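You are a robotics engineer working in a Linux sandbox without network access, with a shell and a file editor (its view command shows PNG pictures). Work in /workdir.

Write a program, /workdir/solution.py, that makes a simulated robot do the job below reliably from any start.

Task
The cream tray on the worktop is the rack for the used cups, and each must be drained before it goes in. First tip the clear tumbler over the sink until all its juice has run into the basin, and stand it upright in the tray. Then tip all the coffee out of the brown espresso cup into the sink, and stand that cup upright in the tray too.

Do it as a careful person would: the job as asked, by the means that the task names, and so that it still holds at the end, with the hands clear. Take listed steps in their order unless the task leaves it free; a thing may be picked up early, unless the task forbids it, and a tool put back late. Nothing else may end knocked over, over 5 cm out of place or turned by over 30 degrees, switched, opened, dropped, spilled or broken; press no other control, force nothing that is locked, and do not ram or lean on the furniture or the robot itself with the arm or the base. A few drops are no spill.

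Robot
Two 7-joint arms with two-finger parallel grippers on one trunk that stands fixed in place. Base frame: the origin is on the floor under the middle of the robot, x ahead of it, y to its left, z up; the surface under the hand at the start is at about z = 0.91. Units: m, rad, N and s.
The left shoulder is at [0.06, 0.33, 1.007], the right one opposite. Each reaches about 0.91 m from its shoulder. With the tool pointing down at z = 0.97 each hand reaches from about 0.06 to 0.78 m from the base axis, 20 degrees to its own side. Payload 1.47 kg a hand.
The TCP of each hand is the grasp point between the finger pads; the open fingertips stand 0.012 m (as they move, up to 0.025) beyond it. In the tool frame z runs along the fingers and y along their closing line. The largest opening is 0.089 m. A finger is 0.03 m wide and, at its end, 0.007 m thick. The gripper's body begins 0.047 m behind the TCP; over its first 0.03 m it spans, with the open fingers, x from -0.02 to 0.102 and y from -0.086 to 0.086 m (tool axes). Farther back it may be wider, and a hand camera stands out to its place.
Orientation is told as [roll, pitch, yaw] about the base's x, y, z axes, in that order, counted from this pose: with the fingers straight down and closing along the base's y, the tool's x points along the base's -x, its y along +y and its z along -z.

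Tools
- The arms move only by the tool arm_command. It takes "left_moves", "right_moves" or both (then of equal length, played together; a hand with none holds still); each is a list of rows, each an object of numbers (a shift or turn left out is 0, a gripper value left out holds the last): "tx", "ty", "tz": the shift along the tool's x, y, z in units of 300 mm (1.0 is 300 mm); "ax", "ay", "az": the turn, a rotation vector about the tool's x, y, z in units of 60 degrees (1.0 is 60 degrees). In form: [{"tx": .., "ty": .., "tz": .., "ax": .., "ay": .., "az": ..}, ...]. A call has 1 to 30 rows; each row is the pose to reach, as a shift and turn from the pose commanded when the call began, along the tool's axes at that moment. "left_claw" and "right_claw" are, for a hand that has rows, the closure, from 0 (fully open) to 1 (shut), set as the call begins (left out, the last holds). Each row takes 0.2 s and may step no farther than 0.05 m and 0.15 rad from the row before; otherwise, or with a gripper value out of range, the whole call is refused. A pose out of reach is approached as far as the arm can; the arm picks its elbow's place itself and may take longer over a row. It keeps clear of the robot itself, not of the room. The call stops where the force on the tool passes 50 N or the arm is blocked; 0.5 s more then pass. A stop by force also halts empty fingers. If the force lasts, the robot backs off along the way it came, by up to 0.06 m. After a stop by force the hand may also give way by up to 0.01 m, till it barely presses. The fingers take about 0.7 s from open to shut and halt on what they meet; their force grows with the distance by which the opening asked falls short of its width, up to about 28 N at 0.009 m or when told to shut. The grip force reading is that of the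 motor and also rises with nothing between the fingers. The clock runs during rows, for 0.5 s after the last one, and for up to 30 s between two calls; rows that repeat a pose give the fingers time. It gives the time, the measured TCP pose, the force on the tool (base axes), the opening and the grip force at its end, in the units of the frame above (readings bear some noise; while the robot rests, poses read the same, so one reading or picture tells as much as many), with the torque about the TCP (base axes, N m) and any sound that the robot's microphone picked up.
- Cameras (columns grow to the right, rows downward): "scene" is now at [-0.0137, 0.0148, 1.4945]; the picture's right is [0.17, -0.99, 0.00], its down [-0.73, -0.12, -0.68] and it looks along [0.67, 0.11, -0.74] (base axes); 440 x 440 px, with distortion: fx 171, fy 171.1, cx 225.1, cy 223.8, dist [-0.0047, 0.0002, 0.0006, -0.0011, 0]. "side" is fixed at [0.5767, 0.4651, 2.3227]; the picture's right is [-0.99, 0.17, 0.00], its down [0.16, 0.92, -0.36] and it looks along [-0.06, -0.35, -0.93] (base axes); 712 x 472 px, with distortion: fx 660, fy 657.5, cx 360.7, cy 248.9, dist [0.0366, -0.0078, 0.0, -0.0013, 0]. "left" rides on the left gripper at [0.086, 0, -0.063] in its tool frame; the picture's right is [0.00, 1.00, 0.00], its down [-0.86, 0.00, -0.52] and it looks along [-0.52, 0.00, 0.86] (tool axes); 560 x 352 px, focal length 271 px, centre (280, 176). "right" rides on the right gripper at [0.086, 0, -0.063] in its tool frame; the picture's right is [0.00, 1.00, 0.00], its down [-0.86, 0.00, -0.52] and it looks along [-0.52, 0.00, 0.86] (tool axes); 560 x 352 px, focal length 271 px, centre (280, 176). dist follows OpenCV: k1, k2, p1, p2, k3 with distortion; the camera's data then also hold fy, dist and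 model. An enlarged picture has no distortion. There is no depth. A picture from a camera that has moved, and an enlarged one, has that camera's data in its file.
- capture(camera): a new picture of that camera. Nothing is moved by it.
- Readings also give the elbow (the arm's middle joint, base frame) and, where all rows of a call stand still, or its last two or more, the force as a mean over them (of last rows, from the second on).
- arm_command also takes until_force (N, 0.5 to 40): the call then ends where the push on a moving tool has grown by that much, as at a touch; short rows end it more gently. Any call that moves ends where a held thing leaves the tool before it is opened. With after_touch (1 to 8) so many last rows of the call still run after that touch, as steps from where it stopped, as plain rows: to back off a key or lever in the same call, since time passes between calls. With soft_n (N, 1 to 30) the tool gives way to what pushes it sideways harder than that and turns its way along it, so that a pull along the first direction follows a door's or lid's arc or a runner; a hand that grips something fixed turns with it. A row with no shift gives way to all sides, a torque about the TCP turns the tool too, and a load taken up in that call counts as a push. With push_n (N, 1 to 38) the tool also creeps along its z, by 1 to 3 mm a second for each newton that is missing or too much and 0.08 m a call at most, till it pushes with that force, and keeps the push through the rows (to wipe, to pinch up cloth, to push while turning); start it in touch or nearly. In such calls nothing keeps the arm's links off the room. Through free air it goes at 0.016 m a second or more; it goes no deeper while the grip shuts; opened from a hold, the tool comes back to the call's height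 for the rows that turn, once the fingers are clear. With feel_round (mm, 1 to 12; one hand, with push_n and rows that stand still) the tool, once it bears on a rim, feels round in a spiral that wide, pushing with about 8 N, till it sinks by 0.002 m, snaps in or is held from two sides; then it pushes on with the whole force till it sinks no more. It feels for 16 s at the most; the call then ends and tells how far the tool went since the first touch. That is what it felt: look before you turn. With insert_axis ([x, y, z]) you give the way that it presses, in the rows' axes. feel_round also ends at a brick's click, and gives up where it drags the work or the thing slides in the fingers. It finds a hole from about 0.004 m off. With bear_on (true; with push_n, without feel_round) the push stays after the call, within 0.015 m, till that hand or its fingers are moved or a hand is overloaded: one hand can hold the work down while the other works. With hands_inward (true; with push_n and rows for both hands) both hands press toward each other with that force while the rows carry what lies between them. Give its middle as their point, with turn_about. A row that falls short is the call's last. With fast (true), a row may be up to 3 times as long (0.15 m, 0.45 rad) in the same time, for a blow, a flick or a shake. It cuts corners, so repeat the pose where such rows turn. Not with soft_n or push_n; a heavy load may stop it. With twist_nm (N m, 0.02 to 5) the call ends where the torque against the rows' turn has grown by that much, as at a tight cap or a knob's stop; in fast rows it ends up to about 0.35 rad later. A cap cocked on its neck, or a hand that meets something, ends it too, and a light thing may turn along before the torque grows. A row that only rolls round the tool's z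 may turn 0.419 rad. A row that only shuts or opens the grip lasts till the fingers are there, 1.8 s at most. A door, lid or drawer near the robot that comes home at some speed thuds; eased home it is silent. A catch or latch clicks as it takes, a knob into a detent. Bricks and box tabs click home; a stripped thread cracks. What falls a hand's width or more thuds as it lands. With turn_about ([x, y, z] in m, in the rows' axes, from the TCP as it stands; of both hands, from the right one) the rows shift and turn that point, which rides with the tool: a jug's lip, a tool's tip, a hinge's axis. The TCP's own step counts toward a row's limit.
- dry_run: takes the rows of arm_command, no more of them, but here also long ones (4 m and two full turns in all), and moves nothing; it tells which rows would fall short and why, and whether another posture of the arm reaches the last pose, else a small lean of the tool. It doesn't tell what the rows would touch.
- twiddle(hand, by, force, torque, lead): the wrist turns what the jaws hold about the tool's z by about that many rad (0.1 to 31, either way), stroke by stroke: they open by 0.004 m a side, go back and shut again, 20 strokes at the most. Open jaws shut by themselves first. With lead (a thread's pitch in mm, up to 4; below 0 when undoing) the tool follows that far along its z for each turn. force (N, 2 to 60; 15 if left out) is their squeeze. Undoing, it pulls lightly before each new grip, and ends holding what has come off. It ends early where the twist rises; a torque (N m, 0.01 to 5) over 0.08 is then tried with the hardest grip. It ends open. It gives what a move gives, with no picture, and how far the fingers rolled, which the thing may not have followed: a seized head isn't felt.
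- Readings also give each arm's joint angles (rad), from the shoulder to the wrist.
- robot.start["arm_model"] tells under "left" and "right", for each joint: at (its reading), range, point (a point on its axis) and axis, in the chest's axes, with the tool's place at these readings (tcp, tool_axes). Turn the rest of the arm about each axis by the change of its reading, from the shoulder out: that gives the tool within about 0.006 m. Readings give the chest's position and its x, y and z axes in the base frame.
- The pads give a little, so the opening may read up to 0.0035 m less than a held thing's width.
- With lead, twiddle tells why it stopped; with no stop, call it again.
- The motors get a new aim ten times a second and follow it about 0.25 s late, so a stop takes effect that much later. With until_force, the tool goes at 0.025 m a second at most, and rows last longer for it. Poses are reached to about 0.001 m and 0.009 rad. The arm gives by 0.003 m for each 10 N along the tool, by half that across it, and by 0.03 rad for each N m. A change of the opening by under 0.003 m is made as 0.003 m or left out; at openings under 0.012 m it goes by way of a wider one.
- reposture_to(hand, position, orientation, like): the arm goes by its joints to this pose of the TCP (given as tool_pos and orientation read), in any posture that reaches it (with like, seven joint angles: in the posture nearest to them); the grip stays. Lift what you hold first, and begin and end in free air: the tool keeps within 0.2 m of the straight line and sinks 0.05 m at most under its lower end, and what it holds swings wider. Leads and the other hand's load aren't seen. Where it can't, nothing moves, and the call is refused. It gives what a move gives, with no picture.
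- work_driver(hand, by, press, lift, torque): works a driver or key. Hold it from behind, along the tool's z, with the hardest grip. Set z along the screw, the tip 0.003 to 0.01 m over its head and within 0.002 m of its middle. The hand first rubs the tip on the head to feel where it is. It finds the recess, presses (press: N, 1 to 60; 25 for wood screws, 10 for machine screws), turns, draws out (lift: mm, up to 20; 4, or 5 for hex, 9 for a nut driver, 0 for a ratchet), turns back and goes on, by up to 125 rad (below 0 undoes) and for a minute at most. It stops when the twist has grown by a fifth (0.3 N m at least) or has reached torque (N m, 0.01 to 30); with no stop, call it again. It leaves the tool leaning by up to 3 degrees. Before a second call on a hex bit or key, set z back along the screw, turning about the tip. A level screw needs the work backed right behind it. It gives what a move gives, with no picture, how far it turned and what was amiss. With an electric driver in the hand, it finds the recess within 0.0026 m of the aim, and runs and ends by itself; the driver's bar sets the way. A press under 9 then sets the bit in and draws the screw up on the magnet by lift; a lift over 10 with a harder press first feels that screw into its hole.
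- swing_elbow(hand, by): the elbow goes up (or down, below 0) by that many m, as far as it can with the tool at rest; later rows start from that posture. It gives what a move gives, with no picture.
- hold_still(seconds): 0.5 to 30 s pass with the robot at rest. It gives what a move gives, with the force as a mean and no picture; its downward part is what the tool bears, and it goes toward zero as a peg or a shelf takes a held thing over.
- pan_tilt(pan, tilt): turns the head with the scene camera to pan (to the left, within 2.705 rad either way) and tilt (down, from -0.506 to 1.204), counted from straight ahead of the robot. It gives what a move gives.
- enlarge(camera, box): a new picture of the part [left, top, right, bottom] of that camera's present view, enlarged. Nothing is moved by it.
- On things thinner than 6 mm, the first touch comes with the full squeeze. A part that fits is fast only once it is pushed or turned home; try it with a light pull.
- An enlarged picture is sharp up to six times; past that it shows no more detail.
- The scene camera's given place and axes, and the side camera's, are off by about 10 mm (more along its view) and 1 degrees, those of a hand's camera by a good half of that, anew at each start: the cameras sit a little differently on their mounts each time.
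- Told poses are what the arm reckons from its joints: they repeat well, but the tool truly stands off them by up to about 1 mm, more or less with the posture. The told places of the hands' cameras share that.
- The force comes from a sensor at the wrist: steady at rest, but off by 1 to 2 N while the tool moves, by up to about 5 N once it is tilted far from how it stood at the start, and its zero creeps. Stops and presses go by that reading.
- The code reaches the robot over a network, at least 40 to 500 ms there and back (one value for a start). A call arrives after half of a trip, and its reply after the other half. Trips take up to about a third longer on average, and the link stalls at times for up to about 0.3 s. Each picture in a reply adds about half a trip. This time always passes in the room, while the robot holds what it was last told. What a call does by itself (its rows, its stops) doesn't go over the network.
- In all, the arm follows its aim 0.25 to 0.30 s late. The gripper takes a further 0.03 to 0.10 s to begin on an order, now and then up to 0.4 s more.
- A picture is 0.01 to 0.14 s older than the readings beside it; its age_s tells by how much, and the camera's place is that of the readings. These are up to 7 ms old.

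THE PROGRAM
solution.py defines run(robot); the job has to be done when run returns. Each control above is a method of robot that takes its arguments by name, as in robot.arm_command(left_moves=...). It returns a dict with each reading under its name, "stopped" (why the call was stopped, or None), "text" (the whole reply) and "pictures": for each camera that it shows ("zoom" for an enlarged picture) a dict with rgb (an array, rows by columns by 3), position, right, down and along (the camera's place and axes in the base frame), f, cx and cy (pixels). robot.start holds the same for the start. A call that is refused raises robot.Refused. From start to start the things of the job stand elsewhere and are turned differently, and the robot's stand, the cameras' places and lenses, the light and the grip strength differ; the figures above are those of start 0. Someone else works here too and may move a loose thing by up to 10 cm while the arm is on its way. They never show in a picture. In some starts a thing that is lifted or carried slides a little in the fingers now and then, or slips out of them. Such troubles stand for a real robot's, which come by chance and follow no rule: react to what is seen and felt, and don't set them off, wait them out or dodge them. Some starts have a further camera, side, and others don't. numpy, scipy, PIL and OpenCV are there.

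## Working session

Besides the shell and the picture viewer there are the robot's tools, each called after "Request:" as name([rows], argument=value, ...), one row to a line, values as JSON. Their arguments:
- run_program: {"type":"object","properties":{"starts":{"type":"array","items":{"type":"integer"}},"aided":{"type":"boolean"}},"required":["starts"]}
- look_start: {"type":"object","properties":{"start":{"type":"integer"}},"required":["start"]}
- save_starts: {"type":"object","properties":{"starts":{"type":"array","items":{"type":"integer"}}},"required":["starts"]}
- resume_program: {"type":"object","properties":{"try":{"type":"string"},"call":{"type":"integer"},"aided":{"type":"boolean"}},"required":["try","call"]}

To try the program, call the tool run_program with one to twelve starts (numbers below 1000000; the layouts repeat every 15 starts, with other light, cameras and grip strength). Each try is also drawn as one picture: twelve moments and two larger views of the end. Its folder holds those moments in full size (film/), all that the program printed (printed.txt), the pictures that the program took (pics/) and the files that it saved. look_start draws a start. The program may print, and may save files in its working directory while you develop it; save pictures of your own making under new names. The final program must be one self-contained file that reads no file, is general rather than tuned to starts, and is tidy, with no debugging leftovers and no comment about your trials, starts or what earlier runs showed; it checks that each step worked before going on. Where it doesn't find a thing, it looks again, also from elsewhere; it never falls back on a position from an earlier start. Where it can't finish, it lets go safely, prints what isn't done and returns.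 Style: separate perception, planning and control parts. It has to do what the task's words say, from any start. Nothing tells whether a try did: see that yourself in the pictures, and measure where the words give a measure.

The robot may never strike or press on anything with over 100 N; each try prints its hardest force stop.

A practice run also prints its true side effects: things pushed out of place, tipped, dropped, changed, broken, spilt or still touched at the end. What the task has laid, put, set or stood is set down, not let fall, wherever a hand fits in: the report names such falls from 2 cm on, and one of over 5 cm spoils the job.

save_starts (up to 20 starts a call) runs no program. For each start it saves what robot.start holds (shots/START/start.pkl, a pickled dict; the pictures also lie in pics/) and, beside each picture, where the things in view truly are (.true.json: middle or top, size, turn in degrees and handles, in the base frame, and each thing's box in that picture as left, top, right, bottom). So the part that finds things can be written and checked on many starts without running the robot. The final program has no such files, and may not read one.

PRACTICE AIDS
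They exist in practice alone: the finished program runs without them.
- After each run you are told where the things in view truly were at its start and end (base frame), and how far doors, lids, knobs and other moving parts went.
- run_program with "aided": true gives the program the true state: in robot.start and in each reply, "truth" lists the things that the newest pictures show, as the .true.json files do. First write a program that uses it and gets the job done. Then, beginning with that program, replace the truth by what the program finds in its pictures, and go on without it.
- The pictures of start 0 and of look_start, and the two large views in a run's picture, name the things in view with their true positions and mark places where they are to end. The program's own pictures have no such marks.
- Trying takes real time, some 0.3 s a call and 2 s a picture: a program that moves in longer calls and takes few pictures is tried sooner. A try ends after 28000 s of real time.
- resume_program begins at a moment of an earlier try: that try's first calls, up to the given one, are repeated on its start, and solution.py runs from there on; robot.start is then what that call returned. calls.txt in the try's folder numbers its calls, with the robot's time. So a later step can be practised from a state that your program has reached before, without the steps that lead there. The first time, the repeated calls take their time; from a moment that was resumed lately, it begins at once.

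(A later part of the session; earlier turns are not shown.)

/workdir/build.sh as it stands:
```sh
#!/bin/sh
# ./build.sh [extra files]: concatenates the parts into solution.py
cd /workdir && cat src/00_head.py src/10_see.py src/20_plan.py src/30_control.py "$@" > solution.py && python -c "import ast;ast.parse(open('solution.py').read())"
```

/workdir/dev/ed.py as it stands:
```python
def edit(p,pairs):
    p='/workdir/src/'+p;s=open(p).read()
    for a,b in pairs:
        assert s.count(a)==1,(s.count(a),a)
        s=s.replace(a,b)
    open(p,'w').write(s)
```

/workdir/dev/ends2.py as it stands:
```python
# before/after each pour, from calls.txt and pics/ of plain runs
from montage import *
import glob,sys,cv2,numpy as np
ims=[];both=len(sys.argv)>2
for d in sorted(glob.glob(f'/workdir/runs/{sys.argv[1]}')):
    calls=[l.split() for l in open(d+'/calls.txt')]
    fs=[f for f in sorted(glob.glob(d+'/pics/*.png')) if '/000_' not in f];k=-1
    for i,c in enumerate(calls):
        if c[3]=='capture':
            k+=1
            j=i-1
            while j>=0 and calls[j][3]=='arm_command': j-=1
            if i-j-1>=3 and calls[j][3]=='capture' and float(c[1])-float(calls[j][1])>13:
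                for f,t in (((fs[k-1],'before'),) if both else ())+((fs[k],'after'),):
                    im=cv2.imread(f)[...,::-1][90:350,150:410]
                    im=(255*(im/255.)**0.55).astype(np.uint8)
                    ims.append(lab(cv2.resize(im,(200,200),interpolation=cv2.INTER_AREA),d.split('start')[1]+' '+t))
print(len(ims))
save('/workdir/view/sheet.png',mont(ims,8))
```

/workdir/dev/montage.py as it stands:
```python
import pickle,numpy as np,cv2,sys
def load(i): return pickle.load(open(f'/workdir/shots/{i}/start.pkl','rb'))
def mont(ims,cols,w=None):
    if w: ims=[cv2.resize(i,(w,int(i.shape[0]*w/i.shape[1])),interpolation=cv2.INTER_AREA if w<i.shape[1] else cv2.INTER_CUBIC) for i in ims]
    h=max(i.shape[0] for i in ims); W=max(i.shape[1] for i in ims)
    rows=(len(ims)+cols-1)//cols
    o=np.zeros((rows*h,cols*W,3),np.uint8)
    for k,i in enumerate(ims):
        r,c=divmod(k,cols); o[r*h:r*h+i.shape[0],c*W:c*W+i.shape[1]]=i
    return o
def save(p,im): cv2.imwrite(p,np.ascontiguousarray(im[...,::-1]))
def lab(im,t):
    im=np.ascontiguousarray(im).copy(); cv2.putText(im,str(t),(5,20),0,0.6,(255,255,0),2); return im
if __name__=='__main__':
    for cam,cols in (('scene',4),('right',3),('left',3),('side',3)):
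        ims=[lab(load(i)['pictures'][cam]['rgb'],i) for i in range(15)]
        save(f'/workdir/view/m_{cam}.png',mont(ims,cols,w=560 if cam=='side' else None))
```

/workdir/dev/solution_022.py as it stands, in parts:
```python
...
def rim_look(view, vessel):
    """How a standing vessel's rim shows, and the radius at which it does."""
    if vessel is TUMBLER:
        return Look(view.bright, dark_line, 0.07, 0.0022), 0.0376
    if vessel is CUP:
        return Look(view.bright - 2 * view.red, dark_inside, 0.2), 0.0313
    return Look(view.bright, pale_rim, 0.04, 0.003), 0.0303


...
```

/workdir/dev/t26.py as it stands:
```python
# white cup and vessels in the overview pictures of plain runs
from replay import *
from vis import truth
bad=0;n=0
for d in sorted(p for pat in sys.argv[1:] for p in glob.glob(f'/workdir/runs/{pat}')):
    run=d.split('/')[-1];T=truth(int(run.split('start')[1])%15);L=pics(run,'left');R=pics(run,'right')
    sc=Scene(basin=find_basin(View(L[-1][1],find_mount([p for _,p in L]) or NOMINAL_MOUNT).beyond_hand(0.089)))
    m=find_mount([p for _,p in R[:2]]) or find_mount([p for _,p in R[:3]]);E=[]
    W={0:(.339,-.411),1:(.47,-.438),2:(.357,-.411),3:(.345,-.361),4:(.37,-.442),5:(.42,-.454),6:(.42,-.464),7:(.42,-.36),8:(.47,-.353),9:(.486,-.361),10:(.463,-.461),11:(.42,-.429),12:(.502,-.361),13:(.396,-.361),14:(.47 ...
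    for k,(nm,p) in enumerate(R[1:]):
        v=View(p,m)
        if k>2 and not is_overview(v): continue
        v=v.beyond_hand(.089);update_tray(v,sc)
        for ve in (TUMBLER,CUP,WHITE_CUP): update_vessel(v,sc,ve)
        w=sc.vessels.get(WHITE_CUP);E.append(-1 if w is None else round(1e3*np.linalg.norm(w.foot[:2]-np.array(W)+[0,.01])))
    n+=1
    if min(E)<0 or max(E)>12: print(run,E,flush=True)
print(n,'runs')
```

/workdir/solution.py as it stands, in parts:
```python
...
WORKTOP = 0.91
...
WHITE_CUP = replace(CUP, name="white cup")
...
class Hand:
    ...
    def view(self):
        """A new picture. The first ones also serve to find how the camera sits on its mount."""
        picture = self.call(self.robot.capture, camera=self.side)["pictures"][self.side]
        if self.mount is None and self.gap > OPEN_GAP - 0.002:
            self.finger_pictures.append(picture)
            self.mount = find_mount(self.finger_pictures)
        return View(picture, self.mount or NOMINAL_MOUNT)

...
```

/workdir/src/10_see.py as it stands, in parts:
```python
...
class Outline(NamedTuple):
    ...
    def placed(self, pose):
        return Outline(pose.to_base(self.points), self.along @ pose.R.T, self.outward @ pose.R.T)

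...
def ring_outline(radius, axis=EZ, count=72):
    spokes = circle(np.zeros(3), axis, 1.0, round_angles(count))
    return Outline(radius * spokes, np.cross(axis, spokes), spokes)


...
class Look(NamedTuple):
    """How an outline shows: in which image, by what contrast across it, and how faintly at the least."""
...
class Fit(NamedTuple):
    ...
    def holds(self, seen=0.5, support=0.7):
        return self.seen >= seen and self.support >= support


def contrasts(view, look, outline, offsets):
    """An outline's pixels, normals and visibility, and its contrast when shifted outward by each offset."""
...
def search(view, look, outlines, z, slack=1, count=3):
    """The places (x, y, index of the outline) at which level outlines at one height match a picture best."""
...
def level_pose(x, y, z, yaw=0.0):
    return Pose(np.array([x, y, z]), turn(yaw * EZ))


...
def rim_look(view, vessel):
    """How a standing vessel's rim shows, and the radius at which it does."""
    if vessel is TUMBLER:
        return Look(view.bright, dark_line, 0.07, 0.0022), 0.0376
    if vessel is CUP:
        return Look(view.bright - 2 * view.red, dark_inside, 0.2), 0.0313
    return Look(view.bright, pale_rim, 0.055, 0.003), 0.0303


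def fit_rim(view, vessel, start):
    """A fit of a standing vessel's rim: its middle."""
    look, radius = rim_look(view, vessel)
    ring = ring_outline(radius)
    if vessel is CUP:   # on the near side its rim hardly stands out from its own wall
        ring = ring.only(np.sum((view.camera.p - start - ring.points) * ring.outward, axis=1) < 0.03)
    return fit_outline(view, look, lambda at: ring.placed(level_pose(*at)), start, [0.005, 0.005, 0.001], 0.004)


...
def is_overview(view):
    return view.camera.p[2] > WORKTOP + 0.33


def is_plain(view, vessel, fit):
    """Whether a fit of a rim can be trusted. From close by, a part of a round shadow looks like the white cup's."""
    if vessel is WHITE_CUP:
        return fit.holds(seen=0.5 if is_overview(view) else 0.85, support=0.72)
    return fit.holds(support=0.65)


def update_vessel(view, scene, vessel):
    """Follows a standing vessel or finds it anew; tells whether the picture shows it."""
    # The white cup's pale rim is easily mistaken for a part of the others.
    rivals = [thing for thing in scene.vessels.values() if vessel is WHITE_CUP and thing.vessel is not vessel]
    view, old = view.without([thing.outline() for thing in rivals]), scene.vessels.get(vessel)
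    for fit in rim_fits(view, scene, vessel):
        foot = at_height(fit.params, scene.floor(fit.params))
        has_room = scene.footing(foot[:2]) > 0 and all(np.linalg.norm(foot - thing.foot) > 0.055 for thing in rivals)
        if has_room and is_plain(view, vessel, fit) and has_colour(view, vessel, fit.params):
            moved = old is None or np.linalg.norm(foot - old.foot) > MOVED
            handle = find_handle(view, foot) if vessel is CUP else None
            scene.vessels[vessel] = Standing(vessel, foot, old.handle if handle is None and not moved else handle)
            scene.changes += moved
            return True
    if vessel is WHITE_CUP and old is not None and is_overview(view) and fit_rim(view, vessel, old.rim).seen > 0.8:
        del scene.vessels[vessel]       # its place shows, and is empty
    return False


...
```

```bash
cd /workdir/dev; sed -i 's/^    else:$/    elif d>"021":/' t28.py; (python t28.py /tmp/a.pkl "016*" "017*" "013*" "021*" "025*" & python t28.py /tmp/b.pkl "020*" "015*" "014*" "019*" "022*" "024*"; wait); cat > t28b.py <<'E'
import pickle,numpy as np
r=pickle.load(open('/tmp/a.pkl','rb'))+pickle.load(open('/tmp/b.pkl','rb'))
V=[x for x in r if x[1]>.6];print(len(r),len(V),'not among candidates',[(x[0],round(x[1],2)) for x in V if not any(c[0] for c in x[3])])
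R=np.array([c[1:] for x in V for c in x[3] if c[0]]);G=np.array([c[1:] for x in r for c in x[3] if not c[0]])
print('real',np.round(np.percentile(R,[0,1,5,50],axis=0).T,2))
for s in(.65,.7,.75,.8):
    print(s,[(t,int(((R[:,0]<s)|(R[:,1]<t)).sum()),int(((G[:,0]>=s)&(G[:,1]>=t)).sum())) for t in(0,.15,.2,.25,.3)])
E
python t28b.py
```

```text
1313 224 not among candidates [('021_start106', np.float64(0.61)), ('021_start106', np.float64(0.61)), ('025_start131410', np.float64(0.69)), ('025_start131410', np.float64(0.69)), ('022_start121', np.float64(0.72)), ('022_start121', np.float64(0.72)), ('024_start10', np.float64(0.64)), ('024_start10', np.float64(0.61)), ('024_start7', np.float64(0.67))]
real [[0.58 0.84 0.92 1.  ]
 [0.06 0.27 0.43 0.53]
 [0.62 0.64 0.71 1.  ]]
0.65 [(0, 1, 261), (0.15, 2, 117), (0.2, 2, 86), (0.25, 2, 67), (0.3, 4, 59)]
0.7 [(0, 1, 161), (0.15, 2, 62), (0.2, 2, 41), (0.25, 2, 32), (0.3, 4, 28)]
0.75 [(0, 1, 98), (0.15, 2, 33), (0.2, 2, 19), (0.25, 2, 15), (0.3, 4, 14)]
0.8 [(0, 2, 67), (0.15, 2, 19), (0.2, 2, 8), (0.25, 2, 6), (0.3, 4, 6)]
```

```bash
cd /workdir/dev; python - <<'E'
from ed import edit
edit('10_see.py',[('''    return Look(view.bright, pale_rim, 0.055, 0.003), 0.0303
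''','''    return Look(view.bright, pale_rim, 0.04, 0.003), 0.0303
'''),
('''    look, radius = rim_look(view, vessel)
    for place in search(view, look, [ring_outline(radius, count=48)], WORKTOP + vessel.height, count=4):
''','''    look, radius = rim_look(view, vessel)
    look = look._replace(faintest=max(look.faintest, 0.07))     # or soft shadows would crowd out the rim
    for place in search(view, look, [ring_outline(radius, count=48)], WORKTOP + vessel.height, count=4):
'''),
('''def is_plain(view, vessel, fit):
    """Whether a fit of a rim can be trusted. From close by, a part of a round shadow looks like the white cup's."""
    if vessel is WHITE_CUP:
        return fit.holds(seen=0.5 if is_overview(view) else 0.85, support=0.72)
    return fit.holds(support=0.65)
''','''def is_hollow(view, rim):
    """Whether a good part of the white cup's rim stands sharply against deep shade inside it, unlike a mere shadow."""
    look, radius = rim_look(view, WHITE_CUP)
    look = look._replace(contrast=lambda inner, on, _: on - inner)
    _, _, seen, strength = contrasts(view, look, ring_outline(radius).placed(level_pose(*rim)), np.arange(-1.0, 2.0))
    return np.sum(seen & (strength.max(axis=1) > 0.2)) > 0.25 * seen.sum()


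def is_plain(view, vessel, fit):
    """Whether a fit of a vessel's rim can be trusted."""
    if vessel is WHITE_CUP:
        return fit.holds(seen=0.5 if is_overview(view) else 0.85, support=0.8) and is_hollow(view, fit.params)
    return fit.holds(support=0.65)
'''),
('''    if vessel is WHITE_CUP and old is not None and is_overview(view) and fit_rim(view, vessel, old.rim).seen > 0.8:
        del scene.vessels[vessel]       # its place shows, and is empty
''','''    if vessel is WHITE_CUP and old is not None and is_overview(view):
        fit = fit_rim(view, vessel, old.rim)
        if fit.seen > 0.8 and not is_hollow(view, fit.params):      # its place shows, and is empty
            del scene.vessels[vessel]
''')])
E
cd ..; ./build.sh; awk 'length>120{print FILENAME": "FNR": "length}' solution.py; cd dev; python t22.py | cut -c1-150 | sed -n 2,7p
(python t26.py "021*" "023*" "024*" & python t26.py "022*" "025*"; wait); (python t12.py "020*" "016*" | grep -v '\[\] [0-9]* \[\]' & python t12.py "017*" | grep -v '\[\] [0-9]* \[\]'; wait)
```

```text
008 4 True ['tum', 'esp', 'whi'] {'tum': ([0.384, -0.215], None), 'esp': ([0.409, -0.005], 171), 'whi': ([0.34, -0.419], None)} [([0.62, -0.53], 0.097
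010 1 False [] {'tum': ([0.384, -0.215], None), 'esp': ([0.409, -0.005], 171), 'whi': ([0.34, -0.419], None)} [([0.62, -0.53], 0.09799999999999999), (
014 0 False ['tum'] {'tum': ([0.383, -0.214], None), 'esp': ([0.409, -0.005], 171), 'whi': ([0.34, -0.419], None)} [([0.62, -0.53], 0.0979999999999999
064 0 False ['tum'] {'esp': ([0.409, -0.005], 171), 'whi': ([0.34, -0.419], None), 'tum': ([0.754, -0.206], None)} [([0.62, -0.53], 0.0979999999999999
068 0 False ['esp', 'whi'] {'esp': ([0.409, -0.005], 168), 'whi': ([0.34, -0.419], None), 'tum': ([0.754, -0.206], None)} [([0.62, -0.53], 0.097999999
070 0 False ['tum'] {'esp': ([0.409, -0.005], 168), 'whi': ([0.34, -0.419], None), 'tum': ([0.747, -0.207], None)} [([0.62, -0.53], 0.0979999999999999
024_start7 [3, 3, 3, 3, 3, 3, 3, 16, 3, 3, 3, 3, 13, 3, 3, 3, 3, 3, 3, 3, 3]
18 runs
24 runs
start27 [] 6 [(1, 'cup', np.float64(0.017))]
start35 [] 5 [(1, 'cup', np.float64(0.018))]
start37 [] 5 [(1, 'cup', np.float64(0.016))]
start16 [] 4 [(1, 'cup', np.float64(0.019))]
start25 [] 5 [(1, 'white', np.float64(0.019))]
start48 [] 2 [(1, 'cup', np.float64(0.018))]
start50 [] 5 [(1, 'tumbler', np.float64(0.02))]
start62 [] 3 [(1, 'cup', np.float64(0.02))]
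```

Request:
run_program(starts=[987645,1500,3016,45002,60003,150004,210005,330006,450007,570008,690009,810010])

```text
start 987645: the program ran to its end; ended at 169 s after 100 calls; force stops 0; side effects: none; picture: runs/026_start987645/film.png
truly, at the start (base frame, m): tumbler middle [0.383, -0.214, 0.956], turned -18.0 degrees; sink bowl middle [0.583, 0.3, 0.752], turned -90.0 degrees; bread tray middle [0.692, -0.204, 0.93], turned 0.0 degrees; espresso cup middle [0.398, -0.002, 0.939], turned 170.0 degrees; espresso cup middle [0.339, -0.411, 0.939], turned 90.0 degrees; tap spout middle [0.739, 0.3, 1.182], turned to 0.0 degrees (shut 0.0, open 60.0); kettle lid middle [0.621, -0.535, 1.125], turned to -0.0 degrees (shut 0.0, open 82.0)
truly, at the end (base frame, m): tumbler middle [0.752, -0.205, 0.96], turned -14.0 degrees; sink bowl middle [0.583, 0.3, 0.752], turned -90.0 degrees; bread tray middle [0.692, -0.204, 0.93], turned 0.0 degrees; espresso cup middle [0.622, -0.203, 0.943], turned 163.0 degrees; kettle lid middle [0.621, -0.535, 1.125], turned to -0.0 degrees (shut 0.0, open 82.0); soap dispenser pump middle [0.79, -0.04, 1.068], slid to -0.0 (shut 0.0, open 0.013); espresso cup middle [0.339, -0.411, 0.939], turned 90.0 degrees; soap dispenser middle [0.79, -0.05, 0.978], turned -90.0 degrees; kettle middle [0.62, -0.563, 1.024], turned -90.0 degrees; kettle base middle [0.62, -0.532, 0.921], turned -90.0 degrees
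truly, parts that move: tap spout turns from 0 (shut) to 60 (open) degrees: 0 at the start, 0 to 0 on the way, 0 at the end; kettle lid turns from 0 (shut) to 82 (open) degrees: -0 at the start, -0 to -0 on the way, -0 at the end; soap dispenser pump slides from 0 (shut) to 13 (open) mm: -0 at the start, -0 to -0 on the way, -0 at the end; top drawer slides from 0 (shut) to 475 (open) mm: 0 at the start, 0 to 0 on the way, 0 at the end; kettle switch turns from 0 (shut) to 14 (open) degrees: 0 at the start, 0 to 0 on the way, 0 at the end; second drawer slides from 0 (shut) to 475 (open) mm: 0 at the start, 0 to 0 on the way, 0 at the end; tap lever turns from 0 (shut) to 40 (open) degrees: -0 at the start, -0 to -0 on the way, -0 at the end

start 1500: the program ran to its end; ended at 148 s after 99 calls; force stops 0; side effects: none; picture: runs/026_start1500/film.png
truly, at the start (base frame, m): tumbler middle [0.383, -0.214, 0.956], turned -18.0 degrees; sink bowl middle [0.583, 0.3, 0.752], turned -90.0 degrees; bread tray middle [0.692, -0.204, 0.93], turned 0.0 degrees; espresso cup middle [0.398, -0.002, 0.939], turned 170.0 degrees; espresso cup middle [0.339, -0.411, 0.939], turned 90.0 degrees; tap spout middle [0.739, 0.3, 1.182], turned to 0.0 degrees (shut 0.0, open 60.0)
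truly, at the end (base frame, m): tumbler middle [0.745, -0.204, 0.96], turned -14.0 degrees; sink bowl middle [0.583, 0.3, 0.752], turned -90.0 degrees; bread tray middle [0.692, -0.204, 0.93], turned 0.0 degrees; espresso cup middle [0.623, -0.201, 0.943], turned 164.0 degrees; kettle lid middle [0.621, -0.535, 1.125], turned to -0.0 degrees (shut 0.0, open 82.0); soap dispenser pump middle [0.79, -0.04, 1.068], slid to -0.0 (shut 0.0, open 0.013); espresso cup middle [0.339, -0.411, 0.939], turned 90.0 degrees; soap dispenser middle [0.79, -0.05, 0.978], turned -90.0 degrees; kettle middle [0.62, -0.563, 1.024], turned -90.0 degrees; kettle base middle [0.62, -0.532, 0.921], turned -90.0 degrees
truly, parts that move: tap spout turns from 0 (shut) to 60 (open) degrees: 0 at the start, 0 to 0 on the way, 0 at the end; kettle lid turns from 0 (shut) to 82 (open) degrees: -0 at the start, -0 to -0 on the way, -0 at the end; soap dispenser pump slides from 0 (shut) to 13 (open) mm: -0 at the start, -0 to -0 on the way, -0 at the end; top drawer slides from 0 (shut) to 475 (open) mm: 0 at the start, 0 to 0 on the way, 0 at the end; kettle switch turns from 0 (shut) to 14 (open) degrees: 0 at the start, 0 to 0 on the way, 0 at the end; second drawer slides from 0 (shut) to 475 (open) mm: 0 at the start, 0 to 0 on the way, 0 at the end; tap lever turns from 0 (shut) to 40 (open) degrees: -0 at the start, -0 to -0 on the way, -0 at the end

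start 3016: the program ran to its end; ended at 163 s after 108 calls; force stops 0; side effects: none; picture: runs/026_start3016/film.png
truly, at the start (base frame, m): tumbler middle [0.48, -0.219, 0.956], turned 174.0 degrees; sink bowl middle [0.684, 0.35, 0.752], turned -90.0 degrees; bread tray middle [0.654, -0.208, 0.93], turned 86.0 degrees; espresso cup middle [0.457, 0.022, 0.939], turned -76.0 degrees; espresso cup middle [0.47, -0.438, 0.939], turned 90.0 degrees
truly, at the end (base frame, m): tumbler middle [0.66, -0.14, 0.96], turned -173.0 degrees; sink bowl middle [0.684, 0.35, 0.752], turned -90.0 degrees; bread tray middle [0.654, -0.208, 0.93], turned 86.0 degrees; espresso cup middle [0.644, -0.27, 0.943], turned -156.0 degrees; espresso cup middle [0.47, -0.438, 0.939], turned 90.0 degrees; kettle lid middle [0.721, -0.485, 1.125], turned to -0.0 degrees (shut 0.0, open 82.0); kettle middle [0.72, -0.513, 1.024], turned -90.0 degrees; kettle switch middle [0.623, -0.537, 0.948], turned to 0.0 degrees (shut 0.0, open 14.0)
truly, parts that move: kettle lid turns from 0 (shut) to 82 (open) degrees: -0 at the start, -0 to -0 on the way, -0 at the end; kettle switch turns from 0 (shut) to 14 (open) degrees: 0 at the start, 0 to 0 on the way, 0 at the end; top drawer slides from 0 (shut) to 475 (open) mm: 0 at the start, 0 to 0 on the way, 0 at the end; second drawer slides from 0 (shut) to 475 (open) mm: 0 at the start, 0 to 0 on the way, 0 at the end; soap dispenser pump slides from 0 (shut) to 13 (open) mm: -0 at the start, -0 to -0 on the way, -0 at the end; tap lever turns from 0 (shut) to 40 (open) degrees: -0 at the start, -0 to -0 on the way, -0 at the end; tap spout turns from 0 (shut) to 60 (open) degrees: 0 at the start, 0 to 0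 on the way, 0 at the end

start 45002: the program ran to its end; ended at 165 s after 104 calls; force stops 0; side effects: none; picture: runs/026_start45002/film.png
truly, at the start (base frame, m): tumbler middle [0.403, -0.235, 0.956], turned 114.0 degrees; sink bowl middle [0.634, 0.3, 0.752], turned -90.0 degrees; bread tray middle [0.625, -0.103, 0.932], turned -108.0 degrees; espresso cup middle [0.378, -0.063, 0.939], turned -131.0 degrees; espresso cup middle [0.357, -0.411, 0.939], turned 90.0 degrees
truly, at the end (base frame, m): tumbler middle [0.645, -0.045, 0.962], turned 131.0 degrees; sink bowl middle [0.634, 0.3, 0.752], turned -90.0 degrees; bread tray middle [0.625, -0.103, 0.932], turned -108.0 degrees; espresso cup middle [0.601, -0.166, 0.944], turned -133.0 degrees; espresso cup middle [0.357, -0.411, 0.939], turned 90.0 degrees; soap dispenser pump middle [0.84, -0.04, 1.068], slid to -0.0 (shut 0.0, open 0.013); kettle middle [0.67, -0.563, 1.024], turned -90.0 degrees
truly, parts that move: kettle lid turns from 0 (shut) to 82 (open) degrees: -0 at the start, -0 to -0 on the way, -0 at the end; soap dispenser pump slides from 0 (shut) to 13 (open) mm: -0 at the start, -0 to -0 on the way, -0 at the end; top drawer slides from 0 (shut) to 475 (open) mm: 0 at the start, 0 to 0 on the way, 0 at the end; kettle switch turns from 0 (shut) to 14 (open) degrees: 0 at the start, 0 to 0 on the way, 0 at the end; second drawer slides from 0 (shut) to 475 (open) mm: 0 at the start, 0 to 0 on the way, 0 at the end; tap spout turns from 0 (shut) to 60 (open) degrees: 0 at the start, 0 to 0 on the way, 0 at the end; tap lever turns from 0 (shut) to 40 (open) degrees: -0 at the start, -0 to -0 on the way, -0 at the end

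start 60003: the program ran to its end; ended at 153 s after 99 calls; force stops 0; side effects: none; picture: runs/026_start60003/film.png
truly, at the start (base frame, m): tumbler middle [0.381, -0.2, 0.956], turned -102.0 degrees; sink bowl middle [0.633, 0.35, 0.752], turned -90.0 degrees; bread tray middle [0.624, -0.104, 0.93], turned 37.0 degrees; espresso cup middle [0.386, -0.024, 0.939], turned -111.0 degrees; espresso cup middle [0.345, -0.361, 0.939], turned 90.0 degrees; kettle lid middle [0.671, -0.485, 1.125], turned to -0.0 degrees (shut 0.0, open 82.0)
truly, at the end (base frame, m): tumbler middle [0.674, -0.065, 0.96], turned -84.0 degrees; sink bowl middle [0.633, 0.35, 0.752], turned -90.0 degrees; bread tray middle [0.624, -0.104, 0.93], turned 37.0 degrees; espresso cup middle [0.573, -0.146, 0.943], turned -116.0 degrees; kettle lid middle [0.671, -0.485, 1.125], turned to -0.0 degrees (shut 0.0, open 82.0); espresso cup middle [0.345, -0.361, 0.939], turned 90.0 degrees; kettle middle [0.67, -0.513, 1.024], turned -90.0 degrees; kettle switch middle [0.574, -0.537, 0.948], turned to 0.0 degrees (shut 0.0, open 14.0); kettle base middle [0.67, -0.482, 0.921], turned -90.0 degrees; soap dispenser pump middle [0.84, 0.01, 1.068], slid to -0.0 (shut 0.0, open 0.013)
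truly, parts that move: kettle lid turns from 0 (shut) to 82 (open) degrees: -0 at the start, -0 to -0 on the way, -0 at the end; kettle switch turns from 0 (shut) to 14 (open) degrees: 0 at the start, 0 to 0 on the way, 0 at the end; soap dispenser pump slides from 0 (shut) to 13 (open) mm: -0 at the start, -0 to -0 on the way, -0 at the end; top drawer slides from 0 (shut) to 475 (open) mm: 0 at the start, 0 to 0 on the way, 0 at the end; second drawer slides from 0 (shut) to 475 (open) mm: 0 at the start, 0 to 0 on the way, 0 at the end; tap lever turns from 0 (shut) to 40 (open) degrees: -0 at the start, -0 to -0 on the way, -0 at the end; tap spout turns from 0 (shut) to 60 (open) degrees: 0 at the start, 0 to 0 on the way, 0 at the end

start 150004: the program ran to its end; ended at 162 s after 99 calls; force stops 0; side effects: none; picture: runs/026_start150004/film.png
truly, at the start (base frame, m): tumbler middle [0.373, -0.104, 0.956], turned -142.0 degrees; sink bowl middle [0.584, 0.3, 0.752], turned -90.0 degrees; bread tray middle [0.579, -0.258, 0.93], turned 82.0 degrees; espresso cup middle [0.496, -0.009, 0.939], turned -61.0 degrees
truly, at the end (base frame, m): tumbler middle [0.585, -0.195, 0.96], turned -148.0 degrees; sink bowl middle [0.584, 0.3, 0.752], turned -90.0 degrees; bread tray middle [0.579, -0.258, 0.93], turned 82.0 degrees; espresso cup middle [0.577, -0.318, 0.943], turned -25.0 degrees; kettle lid middle [0.621, -0.535, 1.125], turned to -0.0 degrees (shut 0.0, open 82.0); soap dispenser pump middle [0.79, -0.04, 1.068], slid to -0.0 (shut 0.0, open 0.013); espresso cup middle [0.37, -0.442, 0.939], turned 90.0 degrees; kettle middle [0.62, -0.563, 1.024], turned -90.0 degrees; soap dispenser middle [0.79, -0.05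, 0.978], turned -90.0 degrees; kettle base middle [0.62, -0.532, 0.921], turned -90.0 degrees
truly, parts that move: kettle lid turns from 0 (shut) to 82 (open) degrees: -0 at the start, -0 to -0 on the way, -0 at the end; soap dispenser pump slides from 0 (shut) to 13 (open) mm: -0 at the start, -0 to -0 on the way, -0 at the end; top drawer slides from 0 (shut) to 475 (open) mm: 0 at the start, 0 to 0 on the way, 0 at the end; tap lever turns from 0 (shut) to 40 (open) degrees: -0 at the start, -0 to -0 on the way, -0 at the end; tap spout turns from 0 (shut) to 60 (open) degrees: 0 at the start, 0 to 0 on the way, 0 at the end; kettle switch turns from 0 (shut) to 14 (open) degrees: 0 at the start, 0 to 0 on the way, 0 at the end; second drawer slides from 0 (shut) to 475 (open) mm: 0 at the start, 0 to 0 on the way, 0 at the end

start 210005: the program ran to its end; ended at 176 s after 106 calls; force stops 0; side effects: none; picture: runs/026_start210005/film.png
truly, at the start (base frame, m): tumbler middle [0.511, -0.482, 0.956], turned 92.0 degrees; sink bowl middle [0.634, 0.3, 0.752], turned -90.0 degrees; bread tray middle [0.754, -0.251, 0.93], turned -9.0 degrees; espresso cup middle [0.534, -0.014, 0.939], turned 66.0 degrees; espresso cup middle [0.42, -0.454, 0.939], turned 90.0 degrees
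truly, at the end (base frame, m): tumbler middle [0.815, -0.26, 0.96], turned 91.0 degrees; sink bowl middle [0.634, 0.3, 0.752], turned -90.0 degrees; bread tray middle [0.754, -0.251, 0.93], turned -9.0 degrees; espresso cup middle [0.703, -0.241, 0.943], turned 25.0 degrees; kettle lid middle [0.671, -0.535, 1.125], turned to -0.0 degrees (shut 0.0, open 82.0); espresso cup middle [0.42, -0.454, 0.939], turned 90.0 degrees; soap dispenser pump middle [0.84, -0.04, 1.068], slid to -0.0 (shut 0.0, open 0.013); kettle middle [0.67, -0.563, 1.024], turned -90.0 degrees
truly, parts that move: kettle lid turns from 0 (shut) to 82 (open) degrees: -0 at the start, -0 to -0 on the way, -0 at the end; soap dispenser pump slides from 0 (shut) to 13 (open) mm: -0 at the start, -0 to -0 on the way, -0 at the end; kettle switch turns from 0 (shut) to 14 (open) degrees: 0 at the start, 0 to 0 on the way, 0 at the end; top drawer slides from 0 (shut) to 475 (open) mm: 0 at the start, 0 to 0 on the way, 0 at the end; second drawer slides from 0 (shut) to 475 (open) mm: 0 at the start, 0 to 0 on the way, 0 at the end; tap lever turns from 0 (shut) to 40 (open) degrees: -0 at the start, -0 to -0 on the way, -0 at the end; tap spout turns from 0 (shut) to 60 (open) degrees: 0 at the start, 0 to 0 on the way, 0 at the end

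start 330006: the program ran to its end; ended at 202 s after 107 calls; force stops 0; side effects: none; picture: runs/026_start330006/film.png
truly, at the start (base frame, m): tumbler middle [0.422, -0.334, 0.956], turned -28.0 degrees; sink bowl middle [0.633, 0.3, 0.752], turned -90.0 degrees; bread tray middle [0.667, -0.225, 0.93], turned -12.0 degrees; espresso cup middle [0.467, -0.029, 0.939], turned -72.0 degrees; espresso cup middle [0.42, -0.464, 0.939], turned 90.0 degrees
truly, at the end (base frame, m): tumbler middle [0.727, -0.24, 0.96], turned -18.0 degrees; sink bowl middle [0.633, 0.3, 0.752], turned -90.0 degrees; bread tray middle [0.667, -0.225, 0.93], turned -12.0 degrees; espresso cup middle [0.586, -0.219, 0.943], turned -163.0 degrees; kettle lid middle [0.671, -0.535, 1.125], turned to -0.0 degrees (shut 0.0, open 82.0); espresso cup middle [0.42, -0.464, 0.939], turned 90.0 degrees; soap dispenser pump middle [0.84, -0.04, 1.068], slid to -0.0 (shut 0.0, open 0.013); kettle middle [0.67, -0.563, 1.024], turned -90.0 degrees
truly, parts that move: kettle lid turns from 0 (shut) to 82 (open) degrees: -0 at the start, -0 to -0 on the way, -0 at the end; soap dispenser pump slides from 0 (shut) to 13 (open) mm: -0 at the start, -0 to -0 on the way, -0 at the end; top drawer slides from 0 (shut) to 475 (open) mm: 0 at the start, 0 to 0 on the way, 0 at the end; kettle switch turns from 0 (shut) to 14 (open) degrees: 0 at the start, 0 to 0 on the way, 0 at the end; second drawer slides from 0 (shut) to 475 (open) mm: 0 at the start, 0 to 0 on the way, 0 at the end; tap lever turns from 0 (shut) to 40 (open) degrees: -0 at the start, -0 to -0 on the way, -0 at the end; tap spout turns from 0 (shut) to 60 (open) degrees: 0 at the start, 0 to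 0 on the way, 0 at the end

start 450007: the program ran to its end; ended at 165 s after 104 calls; force stops 0; side effects: none; picture: runs/026_start450007/film.png
truly, at the start (base frame, m): tumbler middle [0.452, -0.213, 0.956], turned 128.0 degrees; sink bowl middle [0.633, 0.3, 0.752], turned -90.0 degrees; bread tray middle [0.641, -0.093, 0.932], turned -92.0 degrees; espresso cup middle [0.367, -0.066, 0.939], turned -85.0 degrees; espresso cup middle [0.42, -0.36, 0.939], turned 90.0 degrees
truly, at the end (base frame, m): tumbler middle [0.643, -0.032, 0.962], turned 157.0 degrees; sink bowl middle [0.633, 0.3, 0.752], turned -90.0 degrees; bread tray middle [0.641, -0.093, 0.932], turned -92.0 degrees; espresso cup middle [0.634, -0.162, 0.944], turned -120.0 degrees; espresso cup middle [0.42, -0.36, 0.939], turned 90.0 degrees; kettle lid middle [0.671, -0.535, 1.125], turned to -0.0 degrees (shut 0.0, open 82.0); soap dispenser pump middle [0.84, -0.04, 1.068], slid to -0.0 (shut 0.0, open 0.013); kettle middle [0.67, -0.563, 1.024], turned -90.0 degrees
truly, parts that move: kettle lid turns from 0 (shut) to 82 (open) degrees: -0 at the start, -0 to -0 on the way, -0 at the end; soap dispenser pump slides from 0 (shut) to 13 (open) mm: -0 at the start, -0 to -0 on the way, -0 at the end; top drawer slides from 0 (shut) to 475 (open) mm: 0 at the start, 0 to 0 on the way, 0 at the end; kettle switch turns from 0 (shut) to 14 (open) degrees: 0 at the start, 0 to 0 on the way, 0 at the end; second drawer slides from 0 (shut) to 475 (open) mm: 0 at the start, 0 to 0 on the way, 0 at the end; tap spout turns from 0 (shut) to 60 (open) degrees: 0 at the start, 0 to 0 on the way, 0 at the end; tap lever turns from 0 (shut) to 40 (open) degrees: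 -0 at the start, -0 to -0 on the way, -0 at the end

start 570008: the program ran to its end; ended at 165 s after 102 calls; force stops 0; side effects: none; picture: runs/026_start570008/film.png
truly, at the start (base frame, m): tumbler middle [0.413, -0.205, 0.956], turned 99.0 degrees; sink bowl middle [0.684, 0.3, 0.752], turned -90.0 degrees; bread tray middle [0.743, -0.218, 0.93], turned 1.0 degrees; espresso cup middle [0.467, -0.1, 0.939], turned 99.0 degrees; espresso cup middle [0.47, -0.353, 0.939], turned 90.0 degrees
truly, at the end (base frame, m): tumbler middle [0.806, -0.219, 0.96], turned 94.0 degrees; sink bowl middle [0.684, 0.3, 0.752], turned -90.0 degrees; bread tray middle [0.743, -0.218, 0.93], turned 1.0 degrees; espresso cup middle [0.691, -0.215, 0.943], turned 27.0 degrees; espresso cup middle [0.47, -0.353, 0.939], turned 90.0 degrees; kettle lid middle [0.721, -0.535, 1.125], turned to -0.0 degrees (shut 0.0, open 82.0)
truly, parts that move: kettle lid turns from 0 (shut) to 82 (open) degrees: -0 at the start, -0 to -0 on the way, -0 at the end; top drawer slides from 0 (shut) to 475 (open) mm: 0 at the start, 0 to 0 on the way, 0 at the end; kettle switch turns from 0 (shut) to 14 (open) degrees: 0 at the start, 0 to 0 on the way, 0 at the end; second drawer slides from 0 (shut) to 475 (open) mm: 0 at the start, 0 to 0 on the way, 0 at the end; soap dispenser pump slides from 0 (shut) to 13 (open) mm: -0 at the start, -0 to -0 on the way, -0 at the end; tap lever turns from 0 (shut) to 40 (open) degrees: -0 at the start, -0 to -0 on the way, -0 at the end; tap spout turns from 0 (shut) to 60 (open) degrees: 0 at the start, 0 to 0 on the way, 0 at the end

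start 690009: the program ran to its end; ended at 150 s after 99 calls; force stops 0; side effects: none; picture: runs/026_start690009/film.png
truly, at the start (base frame, m): tumbler middle [0.505, -0.138, 0.956], turned 53.0 degrees; sink bowl middle [0.634, 0.35, 0.752], turned -90.0 degrees; bread tray middle [0.696, -0.15, 0.93], turned 90.0 degrees; espresso cup middle [0.531, -0.025, 0.939], turned 24.0 degrees
truly, at the end (base frame, m): tumbler middle [0.698, -0.09, 0.96], turned 66.0 degrees; sink bowl middle [0.634, 0.35, 0.752], turned -90.0 degrees; bread tray middle [0.696, -0.15, 0.93], turned 90.0 degrees; espresso cup middle [0.706, -0.209, 0.943], turned 25.0 degrees; espresso cup middle [0.486, -0.361, 0.939], turned 90.0 degrees; kettle lid middle [0.671, -0.485, 1.125], turned to -0.0 degrees (shut 0.0, open 82.0); kettle middle [0.67, -0.513, 1.024], turned -90.0 degrees; kettle switch middle [0.573, -0.537, 0.948], turned to 0.0 degrees (shut 0.0, open 14.0); kettle base middle [0.67, -0.482, 0.921], turned -90.0 degrees; soap dispenser pump middle [0.84, 0.01, 1.068], slid to -0.0 (shut 0.0, open 0.013)
truly, parts that move: kettle switch turns from 0 (shut) to 14 (open) degrees: 0 at the start, 0 to 0 on the way, 0 at the end; soap dispenser pump slides from 0 (shut) to 13 (open) mm: -0 at the start, -0 to -0 on the way, -0 at the end; kettle lid turns from 0 (shut) to 82 (open) degrees: -0 at the start, -0 to -0 on the way, -0 at the end; top drawer slides from 0 (shut) to 475 (open) mm: 0 at the start, 0 to 0 on the way, 0 at the end; second drawer slides from 0 (shut) to 475 (open) mm: 0 at the start, 0 to 0 on the way, 0 at the end; tap lever turns from 0 (shut) to 40 (open) degrees: -0 at the start, -0 to -0 on the way, -0 at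 the end; tap spout turns from 0 (shut) to 60 (open) degrees: 0 at the start, 0 to 0 on the way, 0 at the end

start 810010: the program ran to its end; ended at 186 s after 101 calls; force stops 0; side effects: none; picture: runs/026_start810010/film.png
truly, at the start (base frame, m): tumbler middle [0.359, -0.087, 0.956], turned -172.0 degrees; sink bowl middle [0.633, 0.25, 0.752], turned -90.0 degrees; bread tray middle [0.754, -0.31, 0.93], turned 177.0 degrees; espresso cup middle [0.471, -0.181, 0.939], turned 40.0 degrees; tap spout middle [0.789, 0.25, 1.182], turned to 0.0 degrees (shut 0.0, open 60.0)
truly, at the end (base frame, m): tumbler middle [0.812, -0.31, 0.96], turned 166.0 degrees; sink bowl middle [0.633, 0.25, 0.752], turned -90.0 degrees; bread tray middle [0.754, -0.31, 0.93], turned 177.0 degrees; espresso cup middle [0.7, -0.3, 0.943], turned 28.0 degrees; espresso cup middle [0.463, -0.461, 0.939], turned 90.0 degrees; soap dispenser pump middle [0.84, -0.09, 1.068], slid to -0.0 (shut 0.0, open 0.013); kettle lid middle [0.671, -0.585, 1.125], turned to -0.0 degrees (shut 0.0, open 82.0); soap dispenser middle [0.84, -0.1, 0.978], turned -90.0 degrees
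truly, parts that move: tap spout turns from 0 (shut) to 60 (open) degrees: 0 at the start, 0 to 0 on the way, 0 at the end; soap dispenser pump slides from 0 (shut) to 13 (open) mm: -0 at the start, -0 to -0 on the way, -0 at the end; kettle lid turns from 0 (shut) to 82 (open) degrees: -0 at the start, -0 to -0 on the way, -0 at the end; tap lever turns from 0 (shut) to 40 (open) degrees: -0 at the start, -0 to -0 on the way, -0 at the end; top drawer slides from 0 (shut) to 475 (open) mm: 0 at the start, 0 to 0 on the way, 0 at the end; kettle switch turns from 0 (shut) to 14 (open) degrees: 0 at the start, 0 to 0 on the way, 0 at the end; second drawer slides from 0 (shut) to 475 (open) mm: 0 at the start, 0 to 0 on the way, 0 at the end
```

```bash
cd /workdir; cmp solution.py runs/026_start810010/solution.py && echo "same as run 026"; cp solution.py dev/solution_026.py; wc -c runs/026*/printed.txt | tail -1; grep -n -i -E "truth|pickle|open\(|debug|trial" solution.py; cd dev; python ends2.py "026*" both
```

```text
same as run 026
0 total
48
```

View /workdir/view/sheet.png

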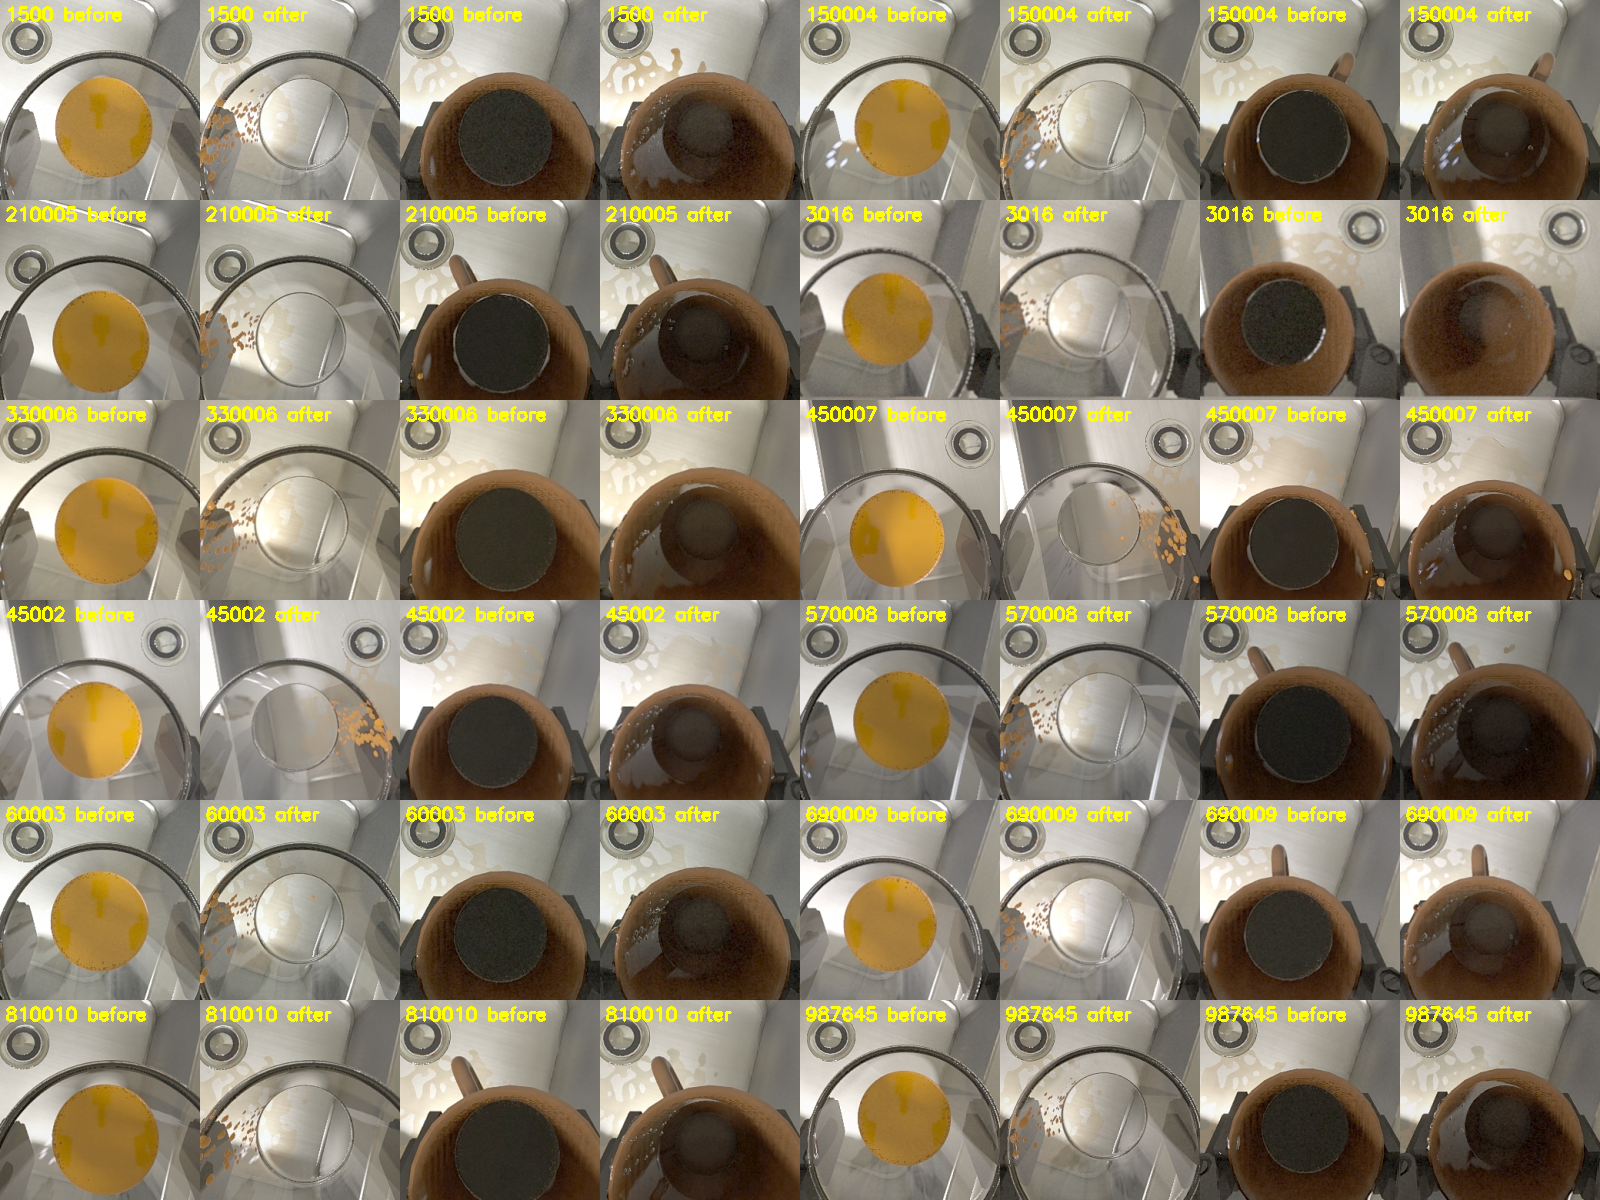

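```bash
cd /workdir; cmp solution.py dev/solution_026.py && echo identical; wc -l solution.py; grep -n -i -E "truth|open\(|pickle|imwrite|np\.save|np\.load|\.json" solution.py; python -c "import ast;ast.parse(open('solution.py').read());print('parses')"; cd dev; python ends2.py "025*" both; ls -la view/sheet.png ../view/sheet.png 2>/dev/null
```

```text
identical
1583 solution.py
parses
46
-rw-r--r-- 1 agent agent 2940003 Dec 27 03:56 ../view/sheet.png
```

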